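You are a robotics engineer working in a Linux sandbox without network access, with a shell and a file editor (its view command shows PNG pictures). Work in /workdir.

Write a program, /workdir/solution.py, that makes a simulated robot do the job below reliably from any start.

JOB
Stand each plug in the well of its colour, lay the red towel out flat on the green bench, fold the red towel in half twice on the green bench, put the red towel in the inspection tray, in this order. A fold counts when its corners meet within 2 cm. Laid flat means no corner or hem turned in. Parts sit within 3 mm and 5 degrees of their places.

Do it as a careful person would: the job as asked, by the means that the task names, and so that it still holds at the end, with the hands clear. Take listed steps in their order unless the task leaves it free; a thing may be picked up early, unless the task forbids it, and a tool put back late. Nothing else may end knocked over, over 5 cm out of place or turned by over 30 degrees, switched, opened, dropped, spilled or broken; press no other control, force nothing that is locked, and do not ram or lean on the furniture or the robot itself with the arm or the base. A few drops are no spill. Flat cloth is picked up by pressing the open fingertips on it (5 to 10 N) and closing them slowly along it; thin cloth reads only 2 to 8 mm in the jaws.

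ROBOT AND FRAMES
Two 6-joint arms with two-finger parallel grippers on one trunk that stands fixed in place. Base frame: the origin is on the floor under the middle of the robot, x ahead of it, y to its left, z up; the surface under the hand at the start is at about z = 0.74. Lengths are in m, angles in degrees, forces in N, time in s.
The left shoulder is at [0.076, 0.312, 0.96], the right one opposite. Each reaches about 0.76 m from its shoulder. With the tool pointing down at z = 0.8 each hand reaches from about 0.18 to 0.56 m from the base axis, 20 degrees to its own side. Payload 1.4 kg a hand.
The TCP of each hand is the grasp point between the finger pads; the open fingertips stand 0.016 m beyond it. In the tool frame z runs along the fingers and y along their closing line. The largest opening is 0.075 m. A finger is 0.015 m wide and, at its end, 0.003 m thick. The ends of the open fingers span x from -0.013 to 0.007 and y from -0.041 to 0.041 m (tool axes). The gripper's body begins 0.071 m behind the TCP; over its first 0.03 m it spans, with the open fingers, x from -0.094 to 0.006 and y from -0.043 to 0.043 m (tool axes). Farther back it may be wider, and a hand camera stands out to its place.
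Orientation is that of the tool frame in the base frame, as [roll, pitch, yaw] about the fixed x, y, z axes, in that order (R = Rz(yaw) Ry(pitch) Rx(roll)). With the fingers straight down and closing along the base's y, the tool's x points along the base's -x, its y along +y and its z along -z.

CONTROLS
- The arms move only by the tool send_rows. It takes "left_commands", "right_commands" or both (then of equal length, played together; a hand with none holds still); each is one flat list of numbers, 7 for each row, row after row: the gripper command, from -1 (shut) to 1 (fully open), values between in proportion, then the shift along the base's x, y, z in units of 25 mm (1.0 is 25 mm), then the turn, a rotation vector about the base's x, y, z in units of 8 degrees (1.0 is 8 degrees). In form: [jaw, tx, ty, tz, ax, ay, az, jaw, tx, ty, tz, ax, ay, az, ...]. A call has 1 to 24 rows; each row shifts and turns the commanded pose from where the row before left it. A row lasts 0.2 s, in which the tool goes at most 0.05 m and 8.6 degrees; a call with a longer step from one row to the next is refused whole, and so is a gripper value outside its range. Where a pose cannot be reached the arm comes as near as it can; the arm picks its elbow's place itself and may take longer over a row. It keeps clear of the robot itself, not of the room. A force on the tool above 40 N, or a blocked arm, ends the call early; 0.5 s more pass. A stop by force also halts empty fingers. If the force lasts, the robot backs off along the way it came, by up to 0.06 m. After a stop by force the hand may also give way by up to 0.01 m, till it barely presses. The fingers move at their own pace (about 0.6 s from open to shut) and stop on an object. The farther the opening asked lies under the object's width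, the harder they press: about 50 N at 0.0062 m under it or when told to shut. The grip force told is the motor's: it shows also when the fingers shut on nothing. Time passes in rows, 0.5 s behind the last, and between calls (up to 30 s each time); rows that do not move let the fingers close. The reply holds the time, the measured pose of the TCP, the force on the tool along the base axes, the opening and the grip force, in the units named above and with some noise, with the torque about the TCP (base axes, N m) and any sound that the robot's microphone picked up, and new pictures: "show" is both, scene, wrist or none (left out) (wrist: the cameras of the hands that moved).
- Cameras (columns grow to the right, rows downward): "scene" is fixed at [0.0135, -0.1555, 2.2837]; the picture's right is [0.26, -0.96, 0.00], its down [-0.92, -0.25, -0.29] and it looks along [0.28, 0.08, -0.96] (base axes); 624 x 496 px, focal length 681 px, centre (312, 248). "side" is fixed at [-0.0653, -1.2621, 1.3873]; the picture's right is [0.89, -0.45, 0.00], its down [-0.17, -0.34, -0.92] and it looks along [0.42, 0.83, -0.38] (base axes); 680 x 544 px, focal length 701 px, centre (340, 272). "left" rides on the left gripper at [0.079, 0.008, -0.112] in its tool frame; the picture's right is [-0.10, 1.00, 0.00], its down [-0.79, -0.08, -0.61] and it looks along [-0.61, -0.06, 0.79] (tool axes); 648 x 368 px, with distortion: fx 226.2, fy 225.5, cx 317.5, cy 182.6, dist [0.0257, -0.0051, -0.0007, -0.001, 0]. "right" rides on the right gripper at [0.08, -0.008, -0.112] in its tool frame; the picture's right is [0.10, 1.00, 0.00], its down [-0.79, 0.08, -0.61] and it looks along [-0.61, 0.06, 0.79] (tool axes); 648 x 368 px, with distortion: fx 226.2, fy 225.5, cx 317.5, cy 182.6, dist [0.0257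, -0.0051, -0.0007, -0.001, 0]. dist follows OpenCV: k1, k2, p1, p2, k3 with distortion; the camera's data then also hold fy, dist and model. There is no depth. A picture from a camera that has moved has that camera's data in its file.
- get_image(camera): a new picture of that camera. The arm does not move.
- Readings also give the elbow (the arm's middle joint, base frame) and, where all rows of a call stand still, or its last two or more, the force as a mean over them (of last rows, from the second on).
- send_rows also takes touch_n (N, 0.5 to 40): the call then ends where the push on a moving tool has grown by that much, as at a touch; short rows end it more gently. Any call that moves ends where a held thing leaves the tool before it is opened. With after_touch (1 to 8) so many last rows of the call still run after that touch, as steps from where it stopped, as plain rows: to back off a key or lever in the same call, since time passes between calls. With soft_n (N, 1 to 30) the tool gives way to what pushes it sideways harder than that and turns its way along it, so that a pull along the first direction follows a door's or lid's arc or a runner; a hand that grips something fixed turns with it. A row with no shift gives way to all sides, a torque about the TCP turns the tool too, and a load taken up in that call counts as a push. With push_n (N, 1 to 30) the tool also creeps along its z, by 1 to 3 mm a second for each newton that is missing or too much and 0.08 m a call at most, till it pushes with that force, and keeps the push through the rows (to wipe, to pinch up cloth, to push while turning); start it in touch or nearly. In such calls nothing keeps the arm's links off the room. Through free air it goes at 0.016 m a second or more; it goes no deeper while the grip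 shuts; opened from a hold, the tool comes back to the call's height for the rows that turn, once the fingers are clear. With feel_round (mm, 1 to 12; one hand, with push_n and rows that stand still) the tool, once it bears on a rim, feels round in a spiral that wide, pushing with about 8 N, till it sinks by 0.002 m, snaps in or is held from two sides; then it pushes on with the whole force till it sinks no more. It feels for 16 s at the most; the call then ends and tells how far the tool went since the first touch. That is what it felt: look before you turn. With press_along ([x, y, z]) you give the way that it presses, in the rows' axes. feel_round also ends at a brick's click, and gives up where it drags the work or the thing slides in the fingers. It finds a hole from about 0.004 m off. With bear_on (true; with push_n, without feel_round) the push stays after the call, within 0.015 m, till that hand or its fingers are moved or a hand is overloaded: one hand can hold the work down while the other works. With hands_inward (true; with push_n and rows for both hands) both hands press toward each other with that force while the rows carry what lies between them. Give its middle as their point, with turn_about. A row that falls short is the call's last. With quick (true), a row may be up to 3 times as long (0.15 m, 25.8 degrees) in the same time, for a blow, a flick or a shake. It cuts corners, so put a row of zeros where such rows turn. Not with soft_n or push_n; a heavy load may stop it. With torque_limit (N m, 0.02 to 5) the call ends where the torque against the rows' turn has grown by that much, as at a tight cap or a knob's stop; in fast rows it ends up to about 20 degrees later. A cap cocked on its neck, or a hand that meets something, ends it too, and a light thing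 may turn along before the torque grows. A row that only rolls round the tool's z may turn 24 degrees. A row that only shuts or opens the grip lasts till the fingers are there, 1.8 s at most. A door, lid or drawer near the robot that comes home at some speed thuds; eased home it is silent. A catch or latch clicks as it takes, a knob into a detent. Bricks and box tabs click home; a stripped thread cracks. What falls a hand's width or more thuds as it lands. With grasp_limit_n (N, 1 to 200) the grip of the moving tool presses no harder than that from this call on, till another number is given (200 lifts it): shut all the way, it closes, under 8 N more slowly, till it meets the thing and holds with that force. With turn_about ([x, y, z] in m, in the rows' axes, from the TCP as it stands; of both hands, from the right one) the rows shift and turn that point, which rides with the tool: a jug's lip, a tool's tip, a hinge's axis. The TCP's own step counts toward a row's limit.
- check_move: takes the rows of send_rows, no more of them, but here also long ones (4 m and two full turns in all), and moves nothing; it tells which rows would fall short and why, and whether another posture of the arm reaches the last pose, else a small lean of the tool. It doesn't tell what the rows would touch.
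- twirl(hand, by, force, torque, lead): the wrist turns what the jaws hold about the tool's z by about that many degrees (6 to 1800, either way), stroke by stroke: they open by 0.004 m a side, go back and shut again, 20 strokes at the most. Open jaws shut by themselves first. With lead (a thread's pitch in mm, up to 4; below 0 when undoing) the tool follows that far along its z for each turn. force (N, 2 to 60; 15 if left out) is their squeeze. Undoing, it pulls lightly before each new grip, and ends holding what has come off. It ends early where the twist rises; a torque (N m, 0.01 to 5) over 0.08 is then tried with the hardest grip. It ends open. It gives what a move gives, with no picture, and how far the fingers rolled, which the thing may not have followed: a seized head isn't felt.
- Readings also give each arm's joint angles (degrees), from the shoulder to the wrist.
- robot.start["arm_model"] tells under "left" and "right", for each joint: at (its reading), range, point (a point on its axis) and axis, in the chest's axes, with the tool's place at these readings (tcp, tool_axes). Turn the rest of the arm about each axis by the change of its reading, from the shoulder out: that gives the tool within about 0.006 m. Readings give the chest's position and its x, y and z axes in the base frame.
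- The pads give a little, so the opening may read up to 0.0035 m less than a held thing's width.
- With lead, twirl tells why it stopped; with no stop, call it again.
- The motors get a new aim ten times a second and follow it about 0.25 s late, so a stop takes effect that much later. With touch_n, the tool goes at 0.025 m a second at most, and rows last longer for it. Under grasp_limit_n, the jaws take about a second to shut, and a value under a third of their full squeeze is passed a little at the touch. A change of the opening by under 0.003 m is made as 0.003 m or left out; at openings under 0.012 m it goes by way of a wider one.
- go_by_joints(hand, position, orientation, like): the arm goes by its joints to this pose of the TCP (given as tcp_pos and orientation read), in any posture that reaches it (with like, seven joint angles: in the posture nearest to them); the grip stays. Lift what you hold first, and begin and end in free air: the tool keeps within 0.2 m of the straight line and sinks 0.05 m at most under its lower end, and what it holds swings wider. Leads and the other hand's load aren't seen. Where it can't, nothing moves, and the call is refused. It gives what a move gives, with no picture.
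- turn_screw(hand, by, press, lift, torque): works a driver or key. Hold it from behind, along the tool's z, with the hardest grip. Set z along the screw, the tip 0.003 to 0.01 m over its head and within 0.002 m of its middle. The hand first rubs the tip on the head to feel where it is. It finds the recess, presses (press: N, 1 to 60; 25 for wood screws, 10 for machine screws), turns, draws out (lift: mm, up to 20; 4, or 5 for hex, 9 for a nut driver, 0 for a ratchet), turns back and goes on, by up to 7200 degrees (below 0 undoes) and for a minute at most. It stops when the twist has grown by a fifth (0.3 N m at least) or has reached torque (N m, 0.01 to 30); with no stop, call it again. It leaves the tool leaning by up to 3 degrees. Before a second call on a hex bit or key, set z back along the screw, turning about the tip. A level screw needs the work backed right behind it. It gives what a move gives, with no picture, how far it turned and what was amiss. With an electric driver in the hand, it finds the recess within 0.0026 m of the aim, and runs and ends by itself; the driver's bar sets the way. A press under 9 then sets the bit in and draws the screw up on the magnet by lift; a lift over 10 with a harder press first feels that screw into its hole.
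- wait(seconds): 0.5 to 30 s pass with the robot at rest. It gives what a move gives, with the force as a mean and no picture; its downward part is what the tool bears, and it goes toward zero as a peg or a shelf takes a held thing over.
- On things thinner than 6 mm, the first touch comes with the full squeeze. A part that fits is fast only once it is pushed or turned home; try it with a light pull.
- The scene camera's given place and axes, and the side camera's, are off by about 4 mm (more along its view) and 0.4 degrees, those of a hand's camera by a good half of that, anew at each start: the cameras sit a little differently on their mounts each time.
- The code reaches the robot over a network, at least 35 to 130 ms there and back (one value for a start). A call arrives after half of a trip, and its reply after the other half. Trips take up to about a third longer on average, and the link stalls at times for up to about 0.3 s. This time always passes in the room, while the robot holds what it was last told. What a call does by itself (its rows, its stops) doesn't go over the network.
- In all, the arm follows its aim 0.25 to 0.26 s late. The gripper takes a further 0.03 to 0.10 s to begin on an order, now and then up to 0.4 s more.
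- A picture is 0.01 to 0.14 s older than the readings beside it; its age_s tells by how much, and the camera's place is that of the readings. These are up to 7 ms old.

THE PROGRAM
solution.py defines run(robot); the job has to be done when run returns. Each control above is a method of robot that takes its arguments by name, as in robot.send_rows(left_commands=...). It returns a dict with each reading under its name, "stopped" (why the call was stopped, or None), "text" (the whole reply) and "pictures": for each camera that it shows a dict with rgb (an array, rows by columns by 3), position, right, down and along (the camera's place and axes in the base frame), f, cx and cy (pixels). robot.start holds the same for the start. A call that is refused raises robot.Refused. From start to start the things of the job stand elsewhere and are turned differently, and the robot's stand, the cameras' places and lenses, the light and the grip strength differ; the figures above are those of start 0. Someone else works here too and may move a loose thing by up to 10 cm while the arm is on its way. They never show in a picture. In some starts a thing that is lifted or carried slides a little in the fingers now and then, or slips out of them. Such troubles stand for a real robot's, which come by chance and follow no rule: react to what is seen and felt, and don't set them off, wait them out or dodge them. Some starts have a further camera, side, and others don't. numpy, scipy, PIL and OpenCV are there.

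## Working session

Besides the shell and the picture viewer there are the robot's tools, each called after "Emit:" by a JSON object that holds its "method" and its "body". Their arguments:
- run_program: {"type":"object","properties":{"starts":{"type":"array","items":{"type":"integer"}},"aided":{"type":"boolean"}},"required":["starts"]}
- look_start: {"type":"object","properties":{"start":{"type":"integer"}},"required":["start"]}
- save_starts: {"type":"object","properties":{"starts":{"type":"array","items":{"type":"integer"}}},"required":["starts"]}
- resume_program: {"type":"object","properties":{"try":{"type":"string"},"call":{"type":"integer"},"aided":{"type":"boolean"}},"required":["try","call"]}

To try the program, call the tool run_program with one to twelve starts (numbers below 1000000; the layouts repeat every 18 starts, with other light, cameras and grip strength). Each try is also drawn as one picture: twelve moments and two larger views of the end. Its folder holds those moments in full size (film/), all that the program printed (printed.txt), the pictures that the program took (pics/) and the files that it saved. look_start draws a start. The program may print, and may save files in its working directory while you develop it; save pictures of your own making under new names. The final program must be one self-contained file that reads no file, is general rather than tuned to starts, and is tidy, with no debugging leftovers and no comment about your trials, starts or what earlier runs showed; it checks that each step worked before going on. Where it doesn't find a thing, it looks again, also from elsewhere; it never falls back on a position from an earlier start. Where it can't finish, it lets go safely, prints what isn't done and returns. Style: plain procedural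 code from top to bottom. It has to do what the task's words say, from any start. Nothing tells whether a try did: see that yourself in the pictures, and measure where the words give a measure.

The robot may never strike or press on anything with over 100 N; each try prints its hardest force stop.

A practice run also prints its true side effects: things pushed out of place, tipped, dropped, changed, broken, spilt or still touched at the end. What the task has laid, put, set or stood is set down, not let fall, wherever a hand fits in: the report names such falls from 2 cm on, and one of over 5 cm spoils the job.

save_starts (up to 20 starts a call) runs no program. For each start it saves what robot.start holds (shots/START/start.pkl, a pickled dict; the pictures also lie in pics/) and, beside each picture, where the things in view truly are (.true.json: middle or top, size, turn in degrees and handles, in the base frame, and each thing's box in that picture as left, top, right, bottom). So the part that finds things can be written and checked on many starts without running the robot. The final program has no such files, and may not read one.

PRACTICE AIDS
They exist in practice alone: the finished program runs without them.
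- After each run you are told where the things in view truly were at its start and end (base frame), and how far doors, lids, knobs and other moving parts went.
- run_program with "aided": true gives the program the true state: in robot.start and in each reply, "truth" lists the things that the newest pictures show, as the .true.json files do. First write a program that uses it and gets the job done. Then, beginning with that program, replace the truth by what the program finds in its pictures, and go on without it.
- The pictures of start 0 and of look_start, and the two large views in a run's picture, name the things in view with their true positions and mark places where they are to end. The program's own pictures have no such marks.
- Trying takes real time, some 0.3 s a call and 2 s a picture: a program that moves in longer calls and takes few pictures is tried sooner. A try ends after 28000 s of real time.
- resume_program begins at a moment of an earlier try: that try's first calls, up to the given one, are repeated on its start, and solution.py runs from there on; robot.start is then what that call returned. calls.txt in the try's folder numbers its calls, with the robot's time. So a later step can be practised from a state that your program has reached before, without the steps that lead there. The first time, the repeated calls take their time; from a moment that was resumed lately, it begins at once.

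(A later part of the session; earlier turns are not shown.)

```bash
cd /workdir; cat src/30_views.py src/40_motion.py
```

```text
# ---------------------------------------------------------------- pictures and the fixed things in them

def raw_view(picture):
    rgb = np.asarray(picture["rgb"], np.float32)
    return Record(rgb=rgb, place=np.array(picture["position"], float),
                  axes=np.stack([picture["right"], picture["down"], picture["along"]], 1).astype(float),
                  focal=np.array([picture["f"], picture.get("fy", picture["f"])]),
                  centre=np.array([picture["cx"], picture["cy"]]),
                  dist=np.array(picture.get("dist", np.zeros(5)), float))


def add_colours(view):
    """Take the colour cast out by the greys in the picture, and add maps of the colours that matter."""
    some = view.rgb[::4, ::4].reshape(-1, 3)
    some = some[(some.min(1) > 25) & (some.max(1) < 245)]
    shares = some / some.mean(1, keepdims=True)
    cast = np.ones(3)
    for width in (0.14, 0.09, 0.06):
        grey = length(shares - cast) < width
        cast = np.median(shares[grey], 0) if grey.sum() > 50 else cast
    view.rgb = (view.rgb / cast).astype(np.float32)
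    view.soft = cv2.GaussianBlur(view.rgb, (0, 0), 0.7)
    red, green, blue = np.moveaxis(view.soft, -1, 0)
    view.light = (red + green + blue) / 3
    total = 3 * view.light + 30
    view.bench = np.clip(np.minimum(green - red, 1.6 * (green - blue)) / total / 0.09, -0.3, 1.2)
    view.wood = np.clip(np.minimum(red - blue, 1.6 * (green - blue)) / total / 0.13, -0.3, 1.2)
    view.red = (red - green - np.abs(green - blue)) / total / 0.25
    return view


def rectangle_edges(half, count):
    """Points on the sides of a rectangle about the origin, and the way inward at each."""
    points, inward = [], []
    for axis, sign in itertools.product((0, 1), (-1, 1)):
        n = max(4, int(count * half[1 - axis] / half.sum() / 2))
        side = np.zeros((n, 3))
        side[:, axis] = sign * half[axis]
        side[:, 1 - axis] = np.linspace(-0.94, 0.94, n) * half[1 - axis]
        points.append(side)
        inward.append(np.tile(-sign * np.eye(3)[axis], (n, 1)))
    return np.vstack(points), np.vstack(inward)


def bench_edges():
    points, inward = rectangle_edges(BENCH_HALF, 260)
    return Record(points=points - BENCH_BEVEL * EZ, inward=inward, colour="bench")


def in_rack(rack, points):
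    """From the frame of the wooden rack of wells (its middle and heading) to the bench frame."""
    return np.asarray(points, float) @ rotation(EZ * rack[2]).T + [rack[0], rack[1], 0.0]


def well_place(rack, colour):
    return in_rack(rack, WELLS_MIDDLE + (2.5 - COLOURS.index(colour)) * WELL_PITCH * EY)


def rack_edges(rack):
    points, inward = rectangle_edges(RACK_HALF, 90)
    return Record(points=in_rack(rack, points + RACK_TOP * EZ), inward=inward @ rotation(EZ * rack[2]).T, colour="wood")


def well_edges(rack, colours):
    ring = np.array([direction(angle) for angle in np.arange(16) * np.pi / 8])
    points = [well_place(rack, c) + ring * (FOOT_RADIUS[c] + 0.0003) + (RACK_TOP - 0.0015) * EZ for c in colours]
    return Record(points=np.reshape(points, (-1, 3)), inward=np.tile(ring, (len(colours), 1)), colour="well")


def edge_pixels(view, edges):
    """Which of the edge points are in view, their pixels, and the way inward in the picture."""
    pixels = project(view, edges.points)
    seen = in_picture(view, pixels, 3) & (unit(edges.points - view.place) @ view.axes[:, 2] > 0.45)
    along = project(view, edges.points + 0.001 * np.cross(edges.inward, EZ)) - pixels
    across = unit(along[:, ::-1] * [-1, 1])
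    across *= np.sign(np.sum(across * (project(view, edges.points + 0.001 * edges.inward) - pixels), 1))[:, None]
    return np.flatnonzero(seen), pixels[seen], across[seen]


def find_edges(view, edges, span):
    """Search across each edge, span pixels either way. Returns the indices, pixels and normals of the finds."""
    index, pixels, across = edge_pixels(view, edges)
    if len(index) == 0:
        return index, pixels, across
    steps = np.arange(-span - 2, span + 2.1, 0.5)
    lines = pixels[:, None] + steps[None, :, None] * across[:, None]
    if edges.colour == "well":
        light = sample(view.light, lines)
        rise = (light[:, 8:] - light[:, :-8]) / (light[:, 8:] + 10) * (sample(view.wood, lines)[:, 8:] > 0.5) * 1.5
    else:
        colour = sample(getattr(view, edges.colour), lines)
        rise = colour[:, 8:] - np.maximum(colour[:, :-8], 0)
    usable = in_picture(view, lines) & (sample(view.hidden, lines) < 0.5)
    rise = rise * (usable[:, 8:] & usable[:, :-8])
    best = np.argmax(rise - 0.1 * np.abs(steps[4:-4]) / max(span, 4), 1)
    rows = np.arange(len(best))
    found = rise[rows, best] > 0.4
    near = best[:, None] + np.arange(9)
    slope = length(np.gradient(sample(view.soft, lines), axis=1))[rows[:, None], near]
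    weight = np.maximum(slope - 0.5 * slope.max(1, keepdims=True), 0) + 1e-9
    offset = (weight * steps[near]).sum(1) / weight.sum(1)
    return index[found], (pixels + offset[:, None] * across)[found], across[found]


def fit_edges(view_of, edges_of, doubt, spans, start=None):
    """Fit parameters (expected to be zero within the covariance doubt) so that model edges meet those in a picture.
    Returns them, their new covariance, and how many points agree."""
    values = np.zeros(len(doubt)) if start is None else start
    whiten = np.linalg.cholesky(np.linalg.inv(doubt)).T
    for span in spans:
        finds = [find_edges(view_of(values), edges, span) if span < 6 or edges.colour != "well" else None
                 for edges in edges_of(values)]
        scale = max(0.6, span / 7)

        def misses(trial):
            view = view_of(trial)
            return np.concatenate([np.sum((project(view, edges.points[find[0]]) - find[1]) * find[2], 1)
                                   for edges, find in zip(edges_of(trial), finds) if find is not None])

        for _ in range(5):
            miss = misses(values)
            slopes = np.stack([(misses(values + 1e-5 * step) - miss) / 1e-5 for step in np.eye(len(values))], 1)
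            weight = 1 / (1 + (miss / scale) ** 2) / (2 * scale)
            system = np.vstack([slopes * weight[:, None], whiten])
            values = values - np.linalg.lstsq(system, np.r_[miss * weight, whiten @ values], rcond=None)[0]
    return values, np.linalg.inv(system.T @ system), int(np.sum(np.abs(misses(values)) < 1.0))


def find_bench(job):
    """Set the bench frame from the scene camera, and correct that camera by the bench's known shape."""
    view = add_colours(raw_view(job.robot.get_image(camera="scene")["pictures"]["scene"]))
    view.hidden = np.zeros_like(view.light)
    parts = blobs(grown(shrunk(view.bench > 0.5, 1), 1))
    if not parts:
        return False
    green = sum(part for part in parts if part.sum() > 0.02 * parts[0].sum()) > 0
    middle, short, long, yaw = bounding_rectangle(on_plane(view, np.argwhere(green)[:, ::-1], BENCH_Z))
    if max(abs(short - 2 * BENCH_HALF[0]), abs(long - 2 * BENCH_HALF[1])) > 0.08:
        return False
    yaw += np.pi * (direction(yaw)[:2] @ middle < 0)

    def from_bench(change):
        origin, frame = at_height(middle + change[:2], BENCH_Z), rotation(EZ * (yaw + change[2]))
        moved = nudged(view, change[3:])
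        moved.place, moved.axes = (moved.place - origin) @ frame, frame.T @ moved.axes
        return moved

    doubt = np.diag(np.array([0.03, 0.03, 0.05, 0.004, 0.004, 0.012, 0.006, 0.006, 0.006]) ** 2)
    change, _, agreeing = fit_edges(from_bench, lambda _: [bench_edges()], doubt, (16, 8, 4, 2.5))
    job.origin, job.frame = at_height(middle + change[:2], BENCH_Z), rotation(EZ * (yaw + change[2]))
    job.scene = from_bench(change)
    return agreeing > 90


def scene_view(job, reply=None):
    picture = (reply or job.robot.get_image(camera="scene"))["pictures"]["scene"]
    view = add_colours(raw_view(picture))
    view.place, view.axes = job.scene.place, job.scene.axes
    view.hidden = (arm_mask(job, view, "left") | arm_mask(job, view, "right")).astype(np.float32)
    dev_view(job, "scene", view, picture)  #DEV
    return view


def find_rack(view):
    """Middle and heading of the wooden rack of wells, which lies across the near end of the tray; or None."""
    wood = top_view(view, view.wood, RACK_TOP) > 0.55
    wood &= np.all(np.abs(map_points()[..., :2]) < BENCH_HALF, -1)
    for part in blobs(shrunk(grown(wood, 2), 2)):
        middle, short, long, yaw = bounding_rectangle(map_place(np.argwhere(part)))
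        if abs(short - 2 * RACK_HALF[0]) > 0.025 or abs(long - 2 * RACK_HALF[1]) > 0.025:
            continue
        probe = [project(view, at_height(middle, 0.0) + side * TRAY_AHEAD * direction(yaw)) for side in (1, -1)]
        floor = [abs(sample(view.bench, pixel)) + 2 * np.any(np.abs(on_plane(view, pixel)[:2]) > BENCH_HALF)
                 for pixel in probe]
        guess = np.r_[middle, yaw + np.pi * (floor[1] < floor[0])]
        change, _, agreeing = fit_edges(lambda _: view, lambda change: [rack_edges(guess + change)],
                                        np.diag([0.01, 0.01, 0.08]) ** 2, (5, 3, 2))
        if agreeing > 35:
            return guess + change
    return None


# ---------------------------------------------------------------- moving

def finger_corners(opening, side):
    """Corners of a hull round one finger, in the tool frame."""
    levels = ((TIP, -0.010, 0.003), (-0.064, -0.094, 0.027))
    return np.array([[x, side * (opening / 2 + y), z] for z, back, thick in levels
                     for x in (back, 0.006) for y in (0.0, thick)])


def arm_balls(job, hand, q, opening=FULL_OPEN):
    """Middles and radii of balls that cover the hand and the arm, in the bench frame."""
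    place, axes, (shoulder, elbow, wrist, cuff) = chain(hand, q)
    half = opening / 2
    tool = np.array([[-0.002, side * (half + 0.002), 0.008, 0.009] for side in (-1, 1)]
                    + [[-0.018, side * (half + 0.006), -0.022, 0.022] for side in (-1, 1)]
                    + [[x, side * (half + 0.010), -0.056, 0.020] for side in (-1, 1) for x in (-0.008, -0.044, -0.078)]
                    + [[-0.044, 0, -0.085, 0.056], [-0.044, 0, -0.140, 0.036], [0.030, 0, -0.125, 0.020],
                       [0.085, 0, -0.117, 0.028]])
    motor = cuff + 0.055 * unit(np.cross(cuff - wrist, np.cross(EZ, direction(q[0]))))
    links = [motor, cuff, (cuff + wrist) / 2, *np.linspace(wrist, elbow, 6), *np.linspace(elbow, shoulder, 5)[1:]]
    middles = np.vstack([place + tool[:, :3] @ axes.T, links])
    return (middles - job.origin) @ job.frame, np.r_[tool[:, 3], 0.04, 0.045, 0.06, [0.045] * 5, 0.06, [0.045] * 4]


def arm_mask(job, view, hand):
    """The pixels of a view that an arm may cover."""
    mask = np.zeros(view.light.shape, np.uint8)
    for middle, radius in zip(*arm_balls(job, hand, read_joints(job, hand), job.reply[hand + "_grip_width"])):
        depth = (middle - view.place) @ view.axes[:, 2]
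        if depth > 0.4 * length(middle - view.place):
            size = view.focal[0] * (1.15 * radius + 0.015) * length(middle - view.place) / depth ** 2
            cv2.circle(mask, tuple(np.round(project(view, middle)).astype(int).tolist()), int(size), 1, -1)
    return mask > 0


def box_distance(points, low, high):
    return length(np.maximum(np.maximum(low - points, points - high), 0))


def leaflet_distance(job, points):
    if job.leaflet is None:
        return np.ones(np.shape(points)[:-1])
    local = (points - job.leaflet.foot) @ job.leaflet.axes
    return box_distance(local, [0, -job.leaflet.half, -0.2], [0.3, job.leaflet.half, 0.315])


def fixed_distance(job, points):
    """Distance of points from the robot's own stand and from the leaflet."""
    in_base = points @ job.frame.T + job.origin
    return np.min([box_distance(in_base, [-0.12, -0.425, 0.80], [0.148, 0.425, 0.865]),
                   box_distance(in_base, [-0.14, -0.05, 0.0], [-0.02, 0.05, 2.0]), leaflet_distance(job, points)], 0)


def arm_gap(balls, others):
    return (length(balls[0][:, None] - others[0]) - balls[1][:, None] - others[1]).min()


def room(job, hand, q, opening=FULL_OPEN, other=None):
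    """Least gap between this arm and the stand, the leaflet and the other arm."""
    middles, radii = arm_balls(job, hand, q, opening)
    gap = (fixed_distance(job, middles) - radii)[:-2].min()
    return gap if other is None else min(gap, arm_gap((middles, radii), other))


def other_hand(hand):
    return HANDS[1 - HANDS.index(hand)]


def other_balls(job, hand):
    return arm_balls(job, other_hand(hand), read_joints(job, other_hand(hand)))


def send(job, rows, **options):
    """Play rows (by hand) in calls of 24 at most, until one is stopped."""
    count = len(next(iter(rows.values())))
    show = options.pop("show", None)
    for first in range(0, count, 24):
        commands = {hand + "_commands": np.ravel(steps[first:first + 24]).tolist() for hand, steps in rows.items()}
        last = {"show": show} if show and first + 24 >= count else {}
        job.reply = job.robot.send_rows(**commands, **options, **last)
        if job.reply["stopped"]:
            return False
    return True


def jaw(job, hand):
    return float(np.clip(2 * job.arms[hand].opening / FULL_OPEN - 1, -1, 1))


def follow(job, paths, speed=0.15, rest=0, **options):
    """Lead hands through poses of the motors (base frame) in straight lines, in step with each other."""
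    rows = {hand: [] for hand in paths}
    here = {hand: read_pose(job.reply, hand) for hand in paths}
    for goals in zip(*paths.values()):
        goals = dict(zip(paths, goals))
        steps = {hand: np.r_[(goals[hand][0] - here[hand][0]) / 0.025,
                             np.degrees(rotation_vector(goals[hand][1] @ here[hand][1].T)) / 8] for hand in paths}
        count = max(1, *(int(np.ceil(max(length(step[:3]) / (8 * speed), length(step[3:]) / min(1.0, 8 * speed))))
                         for step in steps.values()))
        for hand in paths:
            rows[hand] += [[jaw(job, hand), *steps[hand] / count]] * count
        here = goals
    for hand in paths:
        rows[hand] += [[jaw(job, hand), 0, 0, 0, 0, 0, 0]] * rest
    return send(job, rows, **options)


def move(job, paths, **options):
    """Lead hands through true poses (bench frame) in straight lines."""
    return follow(job, {hand: [chain(hand, motor_joints(job, hand, np.asarray(place, float), axes))[:2]
                               for place, axes in path] for hand, path in paths.items()}, **options)


def shift(job, hand, by, **options):
    place, axes = read_pose(job.reply, hand)
    return follow(job, {hand: [(place + job.frame @ by, axes)]}, **options)


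def set_jaws(job, hands, opening, rows=1, **options):
    """Open or shut the jaws of one hand or of several, over so many rows."""
    steps = {}
    for hand in [hands] if isinstance(hands, str) else hands:
        before = 2 * job.reply[hand + "_grip_width"] / FULL_OPEN - 1
        job.arms[hand].opening = opening
        steps[hand] = [[value, 0, 0, 0, 0, 0, 0] for value in np.linspace(min(before, 1), jaw(job, hand), rows + 1)[1:]]
    return send(job, steps, **options)


def joint_path(job, hand, goal, height):
    """Joint angles from here to the goal with the fingertips at least so high, clear of everything; or None."""
    here, other = read_joints(job, hand), other_balls(job, hand)
    opening = job.reply[hand + "_grip_width"]

    def raised(q, by):
        place, axes, _ = chain(hand, q)
        return joints_for(hand, place + by * EZ, axes)

    def tip_height(q):
        return chain(hand, q)[0][2] - TIP - job.origin[2]

    wanted = min(0.015, room(job, hand, here, opening, other) - 0.003, room(job, hand, goal, opening, other) - 0.003)
    lowest = min(height, tip_height(here), tip_height(goal)) - 0.01
    folded = lambda q: np.r_[q[0], FOLDED[1:5], q[5]]
    for stops in ([], [raised((here + goal) / 2, 0.05)], [raised(here, 0.06), raised(goal, 0.06)],
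                  [folded((here + goal) / 2)], [folded(here), folded(goal)]):
        stops = [here, *stops, goal]
        path = []
        for a, b in zip(stops, stops[1:]):
            turn = np.degrees(max(np.abs(b - a).max(), length(rotation_vector(chain(hand, b)[1] @ chain(hand, a)[1].T))))
            path += list(np.linspace(a, b, 2 + int(max(turn / 7.5, length(chain(hand, b)[0] - chain(hand, a)[0]) / 0.036)))[1:])
        if all(slack(q) > min(0, slack(here)) and tip_height(q) > lowest and room(job, hand, q, opening, other) > wanted
               for q in path):
            return path
    return None


def swing(job, hand, goal, height=0.10, **options):
    """Go through free air to these joint angles."""
    path = joint_path(job, hand, goal, height)
    if path is None or min(arm_gap(arm_balls(job, hand, q), other_balls(job, hand)) for q in path) < 0.05:
        park(job, other_hand(hand), away=True)
        path = joint_path(job, hand, goal, height)
    if path is None:
        raise Trouble("the %s arm has no clear way" % hand)
    return follow(job, {hand: [chain(hand, q)[:2] for q in path]}, **{"speed": 0.22, **options})


def travel(job, hand, place, axes, height=0.10, **options):
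    """Go to a pose by way of free air: up, across and down."""
    here, held = pose(job, hand)
    if here[2] - TIP < height - 0.01:
        move(job, {hand: [(at_height(here, height + TIP), held)]})
    if place[2] - TIP >= height - 0.01:
        return swing(job, hand, motor_joints(job, hand, place, axes), height, **options)
    swing(job, hand, motor_joints(job, hand, at_height(place, height + TIP), axes), height)
    return move(job, {hand: [(place, axes)]}, **options)


FOLDED = np.radians([0, -28, 118, 82, 0, 0])


def covered_share(job, hand, q, points):
    """The share of these points that the arm would hide from the scene camera."""
    middles, radii = arm_balls(job, hand, q)
    sights = unit(points - job.scene.place)
    off = length(np.cross(sights[:, None], middles - job.scene.place))
    return np.mean(np.any(off < 1.15 * radii + 0.02, 1))


def park(job, hand, keep_in_view=None, away=False):
    """Fold the arm out of the way of the other one, or out of the scene camera's sight of some points."""
    here = read_joints(job, hand)
    if keep_in_view is not None and covered_share(job, hand, here, keep_in_view) == 0:
        return
    outward = 1 if hand == "left" else -1
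    choices = [np.r_[np.radians(turn) * outward, FOLDED[1:]] for turn in ([75] if away else range(-60, 111, 15))]
    cost = lambda q: abs(q[0] - here[0]) + (0 if away else 100 * covered_share(job, hand, q, keep_in_view))
    place, axes = pose(job, hand)
    if place[2] < 0.10:
        move(job, {hand: [(at_height(place, 0.11), axes)]})
    for q in sorted(choices, key=cost):
        path = joint_path(job, hand, q, 0.10)
        if path is not None:
            follow(job, {hand: [chain(hand, step)[:2] for step in path]}, speed=0.22)
            return
```

```bash
cd /workdir; cat src/50_calibrate.py src/55_handles.py
```

```text
# ---------------------------------------------------------------- the hand cameras, which also calibrate the arms

def gripper_mask(view, place, axes, opening):
    mask = np.zeros(view.light.shape, np.uint8)
    body = np.array([[x, y, z] for x, z in ((0.008, -0.060), (-0.094, -0.060), (0.008, -0.13)) for y in (-0.048, 0.048)])
    for corners in (finger_corners(opening, -1), finger_corners(opening, 1), body):
        pixels = np.clip(project(view, place + corners @ axes.T), -2000, 2000)
        cv2.fillConvexPoly(mask, cv2.convexHull(pixels.astype(np.int32)), 1)
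    return mask > 0


def camera_slopes(job, hand, q):
    """How the camera's place and turn depend on the arm's errors."""
    errors = job.arms[hand].errors
    place, axes = camera_pose(job, hand, q, errors)
    moved = [camera_pose(job, hand, q, errors + 1e-4 * step) for step in np.eye(len(errors))]
    return np.stack([np.r_[p - place, rotation_vector(a @ axes.T)] for p, a in moved], 1) / 1e-4


def rough_turn(view, edge_sets, pivot):
    """The turn of the camera about the fingertips that best lays the model edges on those in the picture."""
    smooth = {edges.colour: cv2.GaussianBlur(getattr(view, edges.colour), (0, 0), 2) for edges in edge_sets}
    best = (-np.inf, None)
    for turn in itertools.product(np.arange(-9, 9.1, 1.5), np.arange(-9, 9.1, 1.5), (-3, -1, 1, 3)):
        turn = np.radians(turn)
        change = np.r_[np.cross(turn, view.place - pivot), turn]
        score = -200 * turn @ turn
        for edges in edge_sets:
            _, pixels, across = edge_pixels(nudged(view, change), edges)
            if len(pixels):
                rise = np.diff(sample(smooth[edges.colour], np.stack([pixels - 5 * across, pixels + 5 * across], 1)))
                score += np.sum(np.maximum(rise[:, 0], 0) * (sample(view.hidden, pixels) < 0.5))
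        best = max(best, (score, change), key=lambda entry: entry[0])
    return best[1]


def hand_view(job, hand, reply=None):
    """A picture from a hand's camera. The edges of the bench and the rack in it fix where that camera truly is,
    and improve the estimate of the arm's errors. view.tool is the true pose of the tool."""
    picture = (reply or job.robot.get_image(camera=hand))["pictures"][hand]
    arm, q = job.arms[hand], read_joints(job, hand)
    view = add_colours(raw_view(picture))
    view.place, view.axes = camera_pose(job, hand, q, arm.errors)
    place, axes = true_pose(job, hand, q)
    view.gripper = gripper_mask(view, place, axes, job.reply[hand + "_grip_width"])
    view.hidden = (grown(view.gripper, 4) | arm_mask(job, view, other_hand(hand))).astype(np.float32)
    edge_sets = [bench_edges()]
    if job.rack is not None:
        edge_sets += [rack_edges(job.rack)] + [well_edges(job.rack, [c]) for c in COLOURS if c not in job.seated]
    slopes = camera_slopes(job, hand, q)
    doubt = slopes @ arm.doubt @ slopes.T + np.diag([0.0012] * 3 + [0.004] * 3) ** 2
    unsure = np.trace(doubt[3:, 3:]) > 0.025 ** 2
    start = rough_turn(view, edge_sets[:2], place) if unsure else None
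    change, left, view.agreeing = fit_edges(lambda change: nudged(view, change), lambda _: edge_sets, doubt,
                                            (12, 7, 4, 2.5) if unsure else (7, 4, 2.5), start)
    surprise = change @ np.linalg.solve(doubt, change)
    note("view", hand, "agree", view.agreeing, "surprise", round(surprise, 1), change[:3] * 1000, np.degrees(change[3:]))  #DEV
    if view.agreeing >= 15 and surprise < 40:
        gain = arm.doubt @ slopes.T @ np.linalg.inv(doubt)
        arm.errors = arm.errors + gain @ change
        arm.doubt = arm.doubt - gain @ (doubt - left) @ gain.T
        view = nudged(view, change)
    else:
        view.agreeing = 0
    axes = view.axes @ (rotation(arm.errors[15:18]) @ arm.mount_axes).T
    view.tool = view.place - axes @ (arm.mount_place + arm.errors[12:15]), axes
    dev_view(job, hand, view, picture)  #DEV
    return view


def finger_tip(view, pixel):
    """The end of the dark finger near this pixel, or None if the background hides it."""
    offsets = np.stack(np.meshgrid(np.arange(-10, 10.1, 0.25), np.arange(-10, 16.1, 0.25)), -1)
    patch = sample(view.light, pixel + offsets)
    dark, bright = np.percentile(patch[-24:], 15), np.median(patch[:12])
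    if bright < 1.6 * dark or patch[:12].min() < (dark + bright) / 2:
        return None
    finger = blobs(patch < (dark + bright) / 2)[0]
    top = np.argmax(finger.sum(1) >= 8)
    if not 8 < top < 72 or finger[top + 12].sum() > 36:
        return None
    return pixel + offsets[top:top + 6][finger[top:top + 6]].mean(0)


def fit_mount(job, hand, view):
    """Improve the estimate of the camera's mount by where it sees the fingertips. Returns how many it saw."""
    arm, seen = job.arms[hand], 0
    for side in (-1, 1):
        tip = np.array([0.0052, side * (job.reply[hand + "_grip_width"] / 2 + 0.002), TIP])

        def expected(errors):
            mounted = {"place": arm.mount_place + errors[12:15], "axes": rotation(errors[15:18]) @ arm.mount_axes}
            return project(Record(**{**vars(view), **mounted}), tip)

        pixel = expected(arm.errors)
        found = finger_tip(view, pixel)
        if found is not None:
            slopes = np.stack([expected(arm.errors + 1e-4 * step) - pixel for step in np.eye(len(arm.errors))], 1) / 1e-4
            doubt = slopes @ arm.doubt @ slopes.T + 0.5 ** 2 * np.eye(2)
            note("  tip", hand, side, found - pixel)  #DEV
            if (found - pixel) @ np.linalg.solve(doubt, found - pixel) < 20:
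                gain = arm.doubt @ slopes.T @ np.linalg.inv(doubt)
                arm.errors, arm.doubt = arm.errors + gain @ (found - pixel), arm.doubt - gain @ slopes @ arm.doubt
                seen += 1
    return seen


def calibrate(job, hand):
    """Look at the bench from a few poses until the arm's errors and its camera's mount are known."""
    base = arm_base(job, hand)
    spot = np.array([-0.22, np.clip(base[1] * 0.6, -0.20, 0.30), 0.19])
    spot[:2] = base[:2] + unit(spot[:2] - base[:2]) * np.clip(length(spot[:2] - base[:2]), 0.27, 0.44)
    out = heading(spot - base)
    good, tips = 0, 0
    for yaw, lean, ahead in ((0, 10, 0), (40, 25, 0.06), (-40, 10, -0.03), (15, 0, -0.05), (-20, 30, 0.08), (60, 10, 0)):
        place, axes = spot + ahead * direction(out), tool_axes(out / 2 + np.radians(yaw), np.radians(lean), out)
        q = motor_joints(job, hand, place, axes)
        if slack(q) < 3 or room(job, hand, q) < 0.025:
            continue
        swing(job, hand, q, rest=1)
        view = hand_view(job, hand)
        good, tips = good + (view.agreeing > 50), tips + fit_mount(job, hand, view)
        if good >= 3 and tips >= 4:
            break
    note("calibrated", hand, good, tips, np.degrees(job.arms[hand].errors[:9]), job.arms[hand].errors[9:15] * 1000)  #DEV
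    return good >= 2


def find_leaflet(view):
    """The leaning leaflet at the back of the bench: the middle of its foot, its axes and half its width; or None."""
    points = map_points()
    taken = (top_view(view, view.bench) < 0.5) & (top_view(view, view.red) < 0.5) & (top_view(view, view.light) > 0)
    pale = top_view(view, view.light) > 1.15 * np.median(view.light[view.bench > 0.6])
    paper = taken & pale & np.all(np.abs(points[..., :2]) < BENCH_HALF - 0.01, -1) & (points[..., 0] > -0.08)
    parts = [part for part in blobs(grown(shrunk(grown(paper, 2), 5), 3)) if part.sum() * CELL ** 2 > 0.02]
    if not parts:
        return None
    columns = np.flatnonzero(parts[0].any(0))
    front = map_place(np.stack([parts[0].argmax(0)[columns], columns], 1))
    best = max(((np.abs(front @ direction(yaw)[:2] - offset) < 0.004).sum(), yaw, offset)
               for yaw in np.radians(np.arange(-30, 30.1, 1)) for offset in np.sort(front @ direction(yaw)[:2])[:40:8])
    _, yaw, offset = best
    across = front[np.abs(front @ direction(yaw)[:2] - offset) < 0.006] @ direction(yaw + np.pi / 2)[:2]
    foot = offset * direction(yaw) + (across.min() + across.max()) / 2 * direction(yaw + np.pi / 2)
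    return Record(foot=foot, axes=rotation(EZ * yaw) @ rotation(EY * np.radians(27)),
                  half=max(0.215, np.ptp(across) / 2))


def survey(job):
    """Find the bench, the tray and the leaflet, and calibrate both arms against them."""
    for attempt in range(4):
        if find_bench(job):
            break
        for hand in HANDS:
            park(job, hand, away=True)
    else:
        raise Trouble("the bench was not found")
    everywhere = map_points()[::25, ::25].reshape(-1, 3)
    everywhere = everywhere[np.all(np.abs(everywhere[:, :2]) < BENCH_HALF, 1)]
    for attempt in range(4):
        for hand in HANDS:
            park(job, hand, everywhere if attempt % 2 == 0 else None, away=attempt % 2 == 1)
        view = scene_view(job)
        job.rack, job.leaflet = find_rack(view), find_leaflet(view)
        if job.rack is not None:
            break
    else:
        raise Trouble("the tray was not found")
    note("rack", job.rack, "leaflet", job.leaflet and (job.leaflet.foot, job.leaflet.half))  #DEV
    return view


def new_job(robot):
    return Record(robot=robot, reply=robot.start, origin=BENCH_Z * EZ, frame=np.eye(3), scene=None, rack=None,
                  leaflet=None, plugs={}, seated=set(), towel_map=None,
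                  arms={hand: new_arm(robot.start, hand) for hand in HANDS})


# ---------------------------------------------------------------- seeing the plugs

def ramp(values, zero, one):
    return np.clip((values - zero) / (one - zero), 0, 1)


def handle_shades(view):
    """For each colour, how much each pixel looks like the handle of that plug."""
    red, green, blue = np.moveaxis(view.soft, -1, 0) / (3 * view.light + 12)
    on_bench = view.bench > 0.6
    bright = view.light / (np.median(view.light[on_bench]) if on_bench.sum() > 500 else 120.0)
    greenness = np.median((green - (red + blue) / 2)[on_bench]) if on_bench.sum() > 500 else 0.1
    grey = ramp(np.maximum(np.abs(green - red), np.abs(red - blue) * 0.6), 0.065, 0.025)
    warm = (green - blue) / np.maximum(red - blue, 0.02)
    return {"white": grey * ramp(bright, 0.6, 0.95),
            "yellow": ramp(red - blue, 0.12, 0.24) * ramp(warm, 0.52, 0.66) * ramp(warm, 1.3, 1.0),
            "orange": ramp(red - blue, 0.12, 0.26) * ramp(warm, 0.10, 0.24) * ramp(warm, 0.62, 0.50),
            "green": ramp(green - (red + blue) / 2, greenness + 0.02, greenness + 0.09),
            "blue": ramp(blue - red, 0.04, 0.16) * ramp(blue - green, -0.02, 0.05),
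            "black": ramp(bright, 0.85, 0.5) * ramp(length(np.stack([green - red, green - blue], -1)), 0.09, 0.04)}


def handle_scores(view, shade, colour, feet, ups, blur):
    """How well plugs with these feet (middles of their undersides) and axes fit a map of their colour: just inside the
    handle's outline and over its middle, against just outside it. The steel foot is a mirror and counts little."""
    sight = feet + GRIP_HEIGHT * ups - view.place
    blur = max(blur, 0.0012, 1.1 * length(sight).mean() / view.focal[0])
    side = unit(np.cross(ups, sight))
    fore = np.cross(side, ups)
    fore = fore * -np.sign(np.sum(fore * sight, 1) * np.sum(ups * sight, 1))[:, None]
    arc = np.linspace(0, np.pi, 11)
    outline = np.vstack([np.stack([np.cos(arc), np.sin(arc), np.full(11, PLUG_TOP - 0.0005)], 1)]
                        + [[[way, 0, z] for z in np.linspace(0.034, PLUG_TOP - 0.003, 5)] for way in (-1, 1)])
    middle = np.array([[0, -0.6, z] for z in np.linspace(0.026, PLUG_TOP, 6)])

    def shade_at(shape, radius):
        points = feet[:, None] + np.einsum("pk,knc->npc", shape * [radius, radius, 1], np.stack([side, fore, ups]))
        pixels = project(view, points)
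        return sample(shade, pixels), in_picture(view, pixels) & (sample(view.hidden, pixels) < 0.5), points

    inside, seen_in, _ = shade_at(outline, HANDLE_RADIUS - blur)
    outside, seen_out, points = shade_at(outline, HANDLE_RADIUS + blur)
    far, seen_far, _ = shade_at(outline, HANDLE_RADIUS + 2 * blur + 0.001)
    body, seen_body, _ = shade_at(middle, HANDLE_RADIUS)
    off_foot = length(np.cross(unit(points - view.place), (feet + FOOT_TOP * ups - view.place)[:, None]))
    weight = 0.2 + 0.8 * ramp(off_foot - FOOT_RADIUS[colour], -0.003, 0.001)
    seen = weight * (seen_in & seen_out)
    rim = np.sum((inside - (outside + np.where(seen_far, far, outside)) / 2) * seen, 1)
    rim /= np.maximum(seen.sum(1), 0.65 * weight.sum(1))
    return rim * (0.3 + 0.7 * np.sum(body * seen_body, 1) / np.maximum(seen_body.sum(1), 4))


def fit_plug(view, shade, colour, near, span, lying=False, rough=False):
    """The best fit of a standing or a lying plug whose handle is within span of a place: score, foot and axis."""
    grid = at_height(np.stack(np.meshgrid(*[np.arange(-4, 5) / 4] * 2), -1).reshape(-1, 2), 0.0)
    turns = np.radians(np.arange(0, 360, 20) if lying else [0.0])
    while True:
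        ups = np.repeat([direction(turn) if lying else EZ for turn in turns], len(grid), 0)
        middles = np.tile(near + span * grid, (len(turns), 1))
        feet = middles + FOOT_RADIUS[colour] * EZ - GRIP_HEIGHT * ups if lying else middles
        scores = handle_scores(view, shade, colour, feet, ups, span / 5)
        best = np.argmax(scores - 0.001 * length(middles - near) / span)
        if rough or span < 0.001:
            return Record(score=scores[best], foot=feet[best], up=ups[best], lying=lying)
        near, span = middles[best], span / 3
        turns = heading(ups[best]) + np.array([-1, -0.5, 0, 0.5, 1]) * 50 * span if lying else turns


def printed_mask(job, view):
    """Where the view shows the rack and the leaflet, whose print looks like plugs."""
    corners = np.array([[-1, -1], [-1, 1], [1, 1], [1, -1]])
    shapes = [in_rack(job.rack, at_height(corners * (RACK_HALF + 0.004), RACK_TOP))]
    if job.leaflet is not None:
        face = np.array([[0, y * job.leaflet.half, 0.155 * (1 + z)] for y, z in corners])
        shapes.append(job.leaflet.foot + face @ job.leaflet.axes.T)
    mask = np.zeros(view.light.shape, bool)
    for shape in shapes:
        mask |= shape_mask(view, shape)
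    return mask


def plugs_in(job, view, colours, lying=False):
    """The best fit in this view for each of the plugs of these colours, where there is any."""
    shades, found = handle_shades(view), {}
    usable = (view.hidden < 0.5) & ~printed_mask(job, view)
    for colour in sorted(colours, key=lambda colour: colour in ("white", "black")):
        depth = cv2.distanceTransform((shades[colour] > 0.5).astype(np.uint8), cv2.DIST_L2, 3)
        peaks = np.argwhere(usable & (depth > 0) & (depth == cv2.dilate(depth, disc(3))))
        if len(peaks) == 0:
            continue
        places = on_plane(view, peaks[:, ::-1], FOOT_RADIUS[colour] if lying else 0.045)
        size = depth[tuple(peaks.T)] * ((places - view.place) @ view.axes[:, 2]) / view.focal[0] / HANDLE_RADIUS
        likely = (size > 0.4) & (size < 3) & np.all(np.abs(places[:, :2]) < BENCH_HALF + 0.02, 1)
        places = at_height(places[likely], 0.0)
        places = places[np.unique(np.round(places / 0.008), axis=0, return_index=True)[1]]
        rough = [fit_plug(view, shades[colour], colour, place, 0.016, lying, rough=True).score for place in places]
        fits = [fit_plug(view, shades[colour], colour, place, 0.016, lying) for place in places[np.argsort(rough)[-4:]]]
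        fits = [fit for fit in fits if fit.score > 0.3 and np.all(np.abs(fit.foot[:2]) < BENCH_HALF + 0.005)
                and all(length(fit.foot - other.foot) > 0.024 or fit.score > other.score + 0.2 for other in found.values())]
        if fits:
            found[colour] = max(fits, key=lambda fit: fit.score)
    return found


def fit_foot(view, colour, foot, up, spread):
    """Where the foot of a held plug is, from the near arcs of its two rims, given a guess and its spread along x, y, z."""
    toward = unit(np.cross(up, np.cross(view.place - foot, up)))
    arc = np.array([np.cos(a) * toward + np.sin(a) * np.cross(up, toward) for a in np.radians(np.arange(-72, 73, 6))])
    radius = FOOT_RADIUS[colour]
    rims = [(radius - 0.0008) * arc + FOOT_TOP * up, (radius - 0.0002) * arc + 0.0008 * up]
    frame = np.stack([toward, np.cross(up, toward), up])
    grid = np.stack(np.meshgrid(np.linspace(-1, 1, 25), np.linspace(-1, 1, 7), np.linspace(-1, 1, 7)), -1).reshape(-1, 3)
    shade = np.log(view.soft + 15)
    off = np.zeros(3)
    for span in (3 * spread, 0.7 * spread):
        offs = off + grid * span
        scores = -0.012 * np.sum((offs / spread) ** 2, 1)
        for lower, rim in enumerate(rims):
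            points = foot + (offs @ frame)[:, None] + rim
            pixels = project(view, points)
            outward = unit(project(view, points + 0.001 * arc) - pixels)
            step = sample(shade, pixels - 1.3 * outward) - sample(shade, pixels + 1.3 * outward)
            step = step.mean(-1) if lower else length(step) / np.sqrt(3)
            scores += np.mean(np.tanh(step / 0.6) * (sample(view.gripper, pixels) < 0.5), 1)
        off = offs[np.argmax(scores)]
    return Record(foot=foot + off @ frame, score=scores.max())
```

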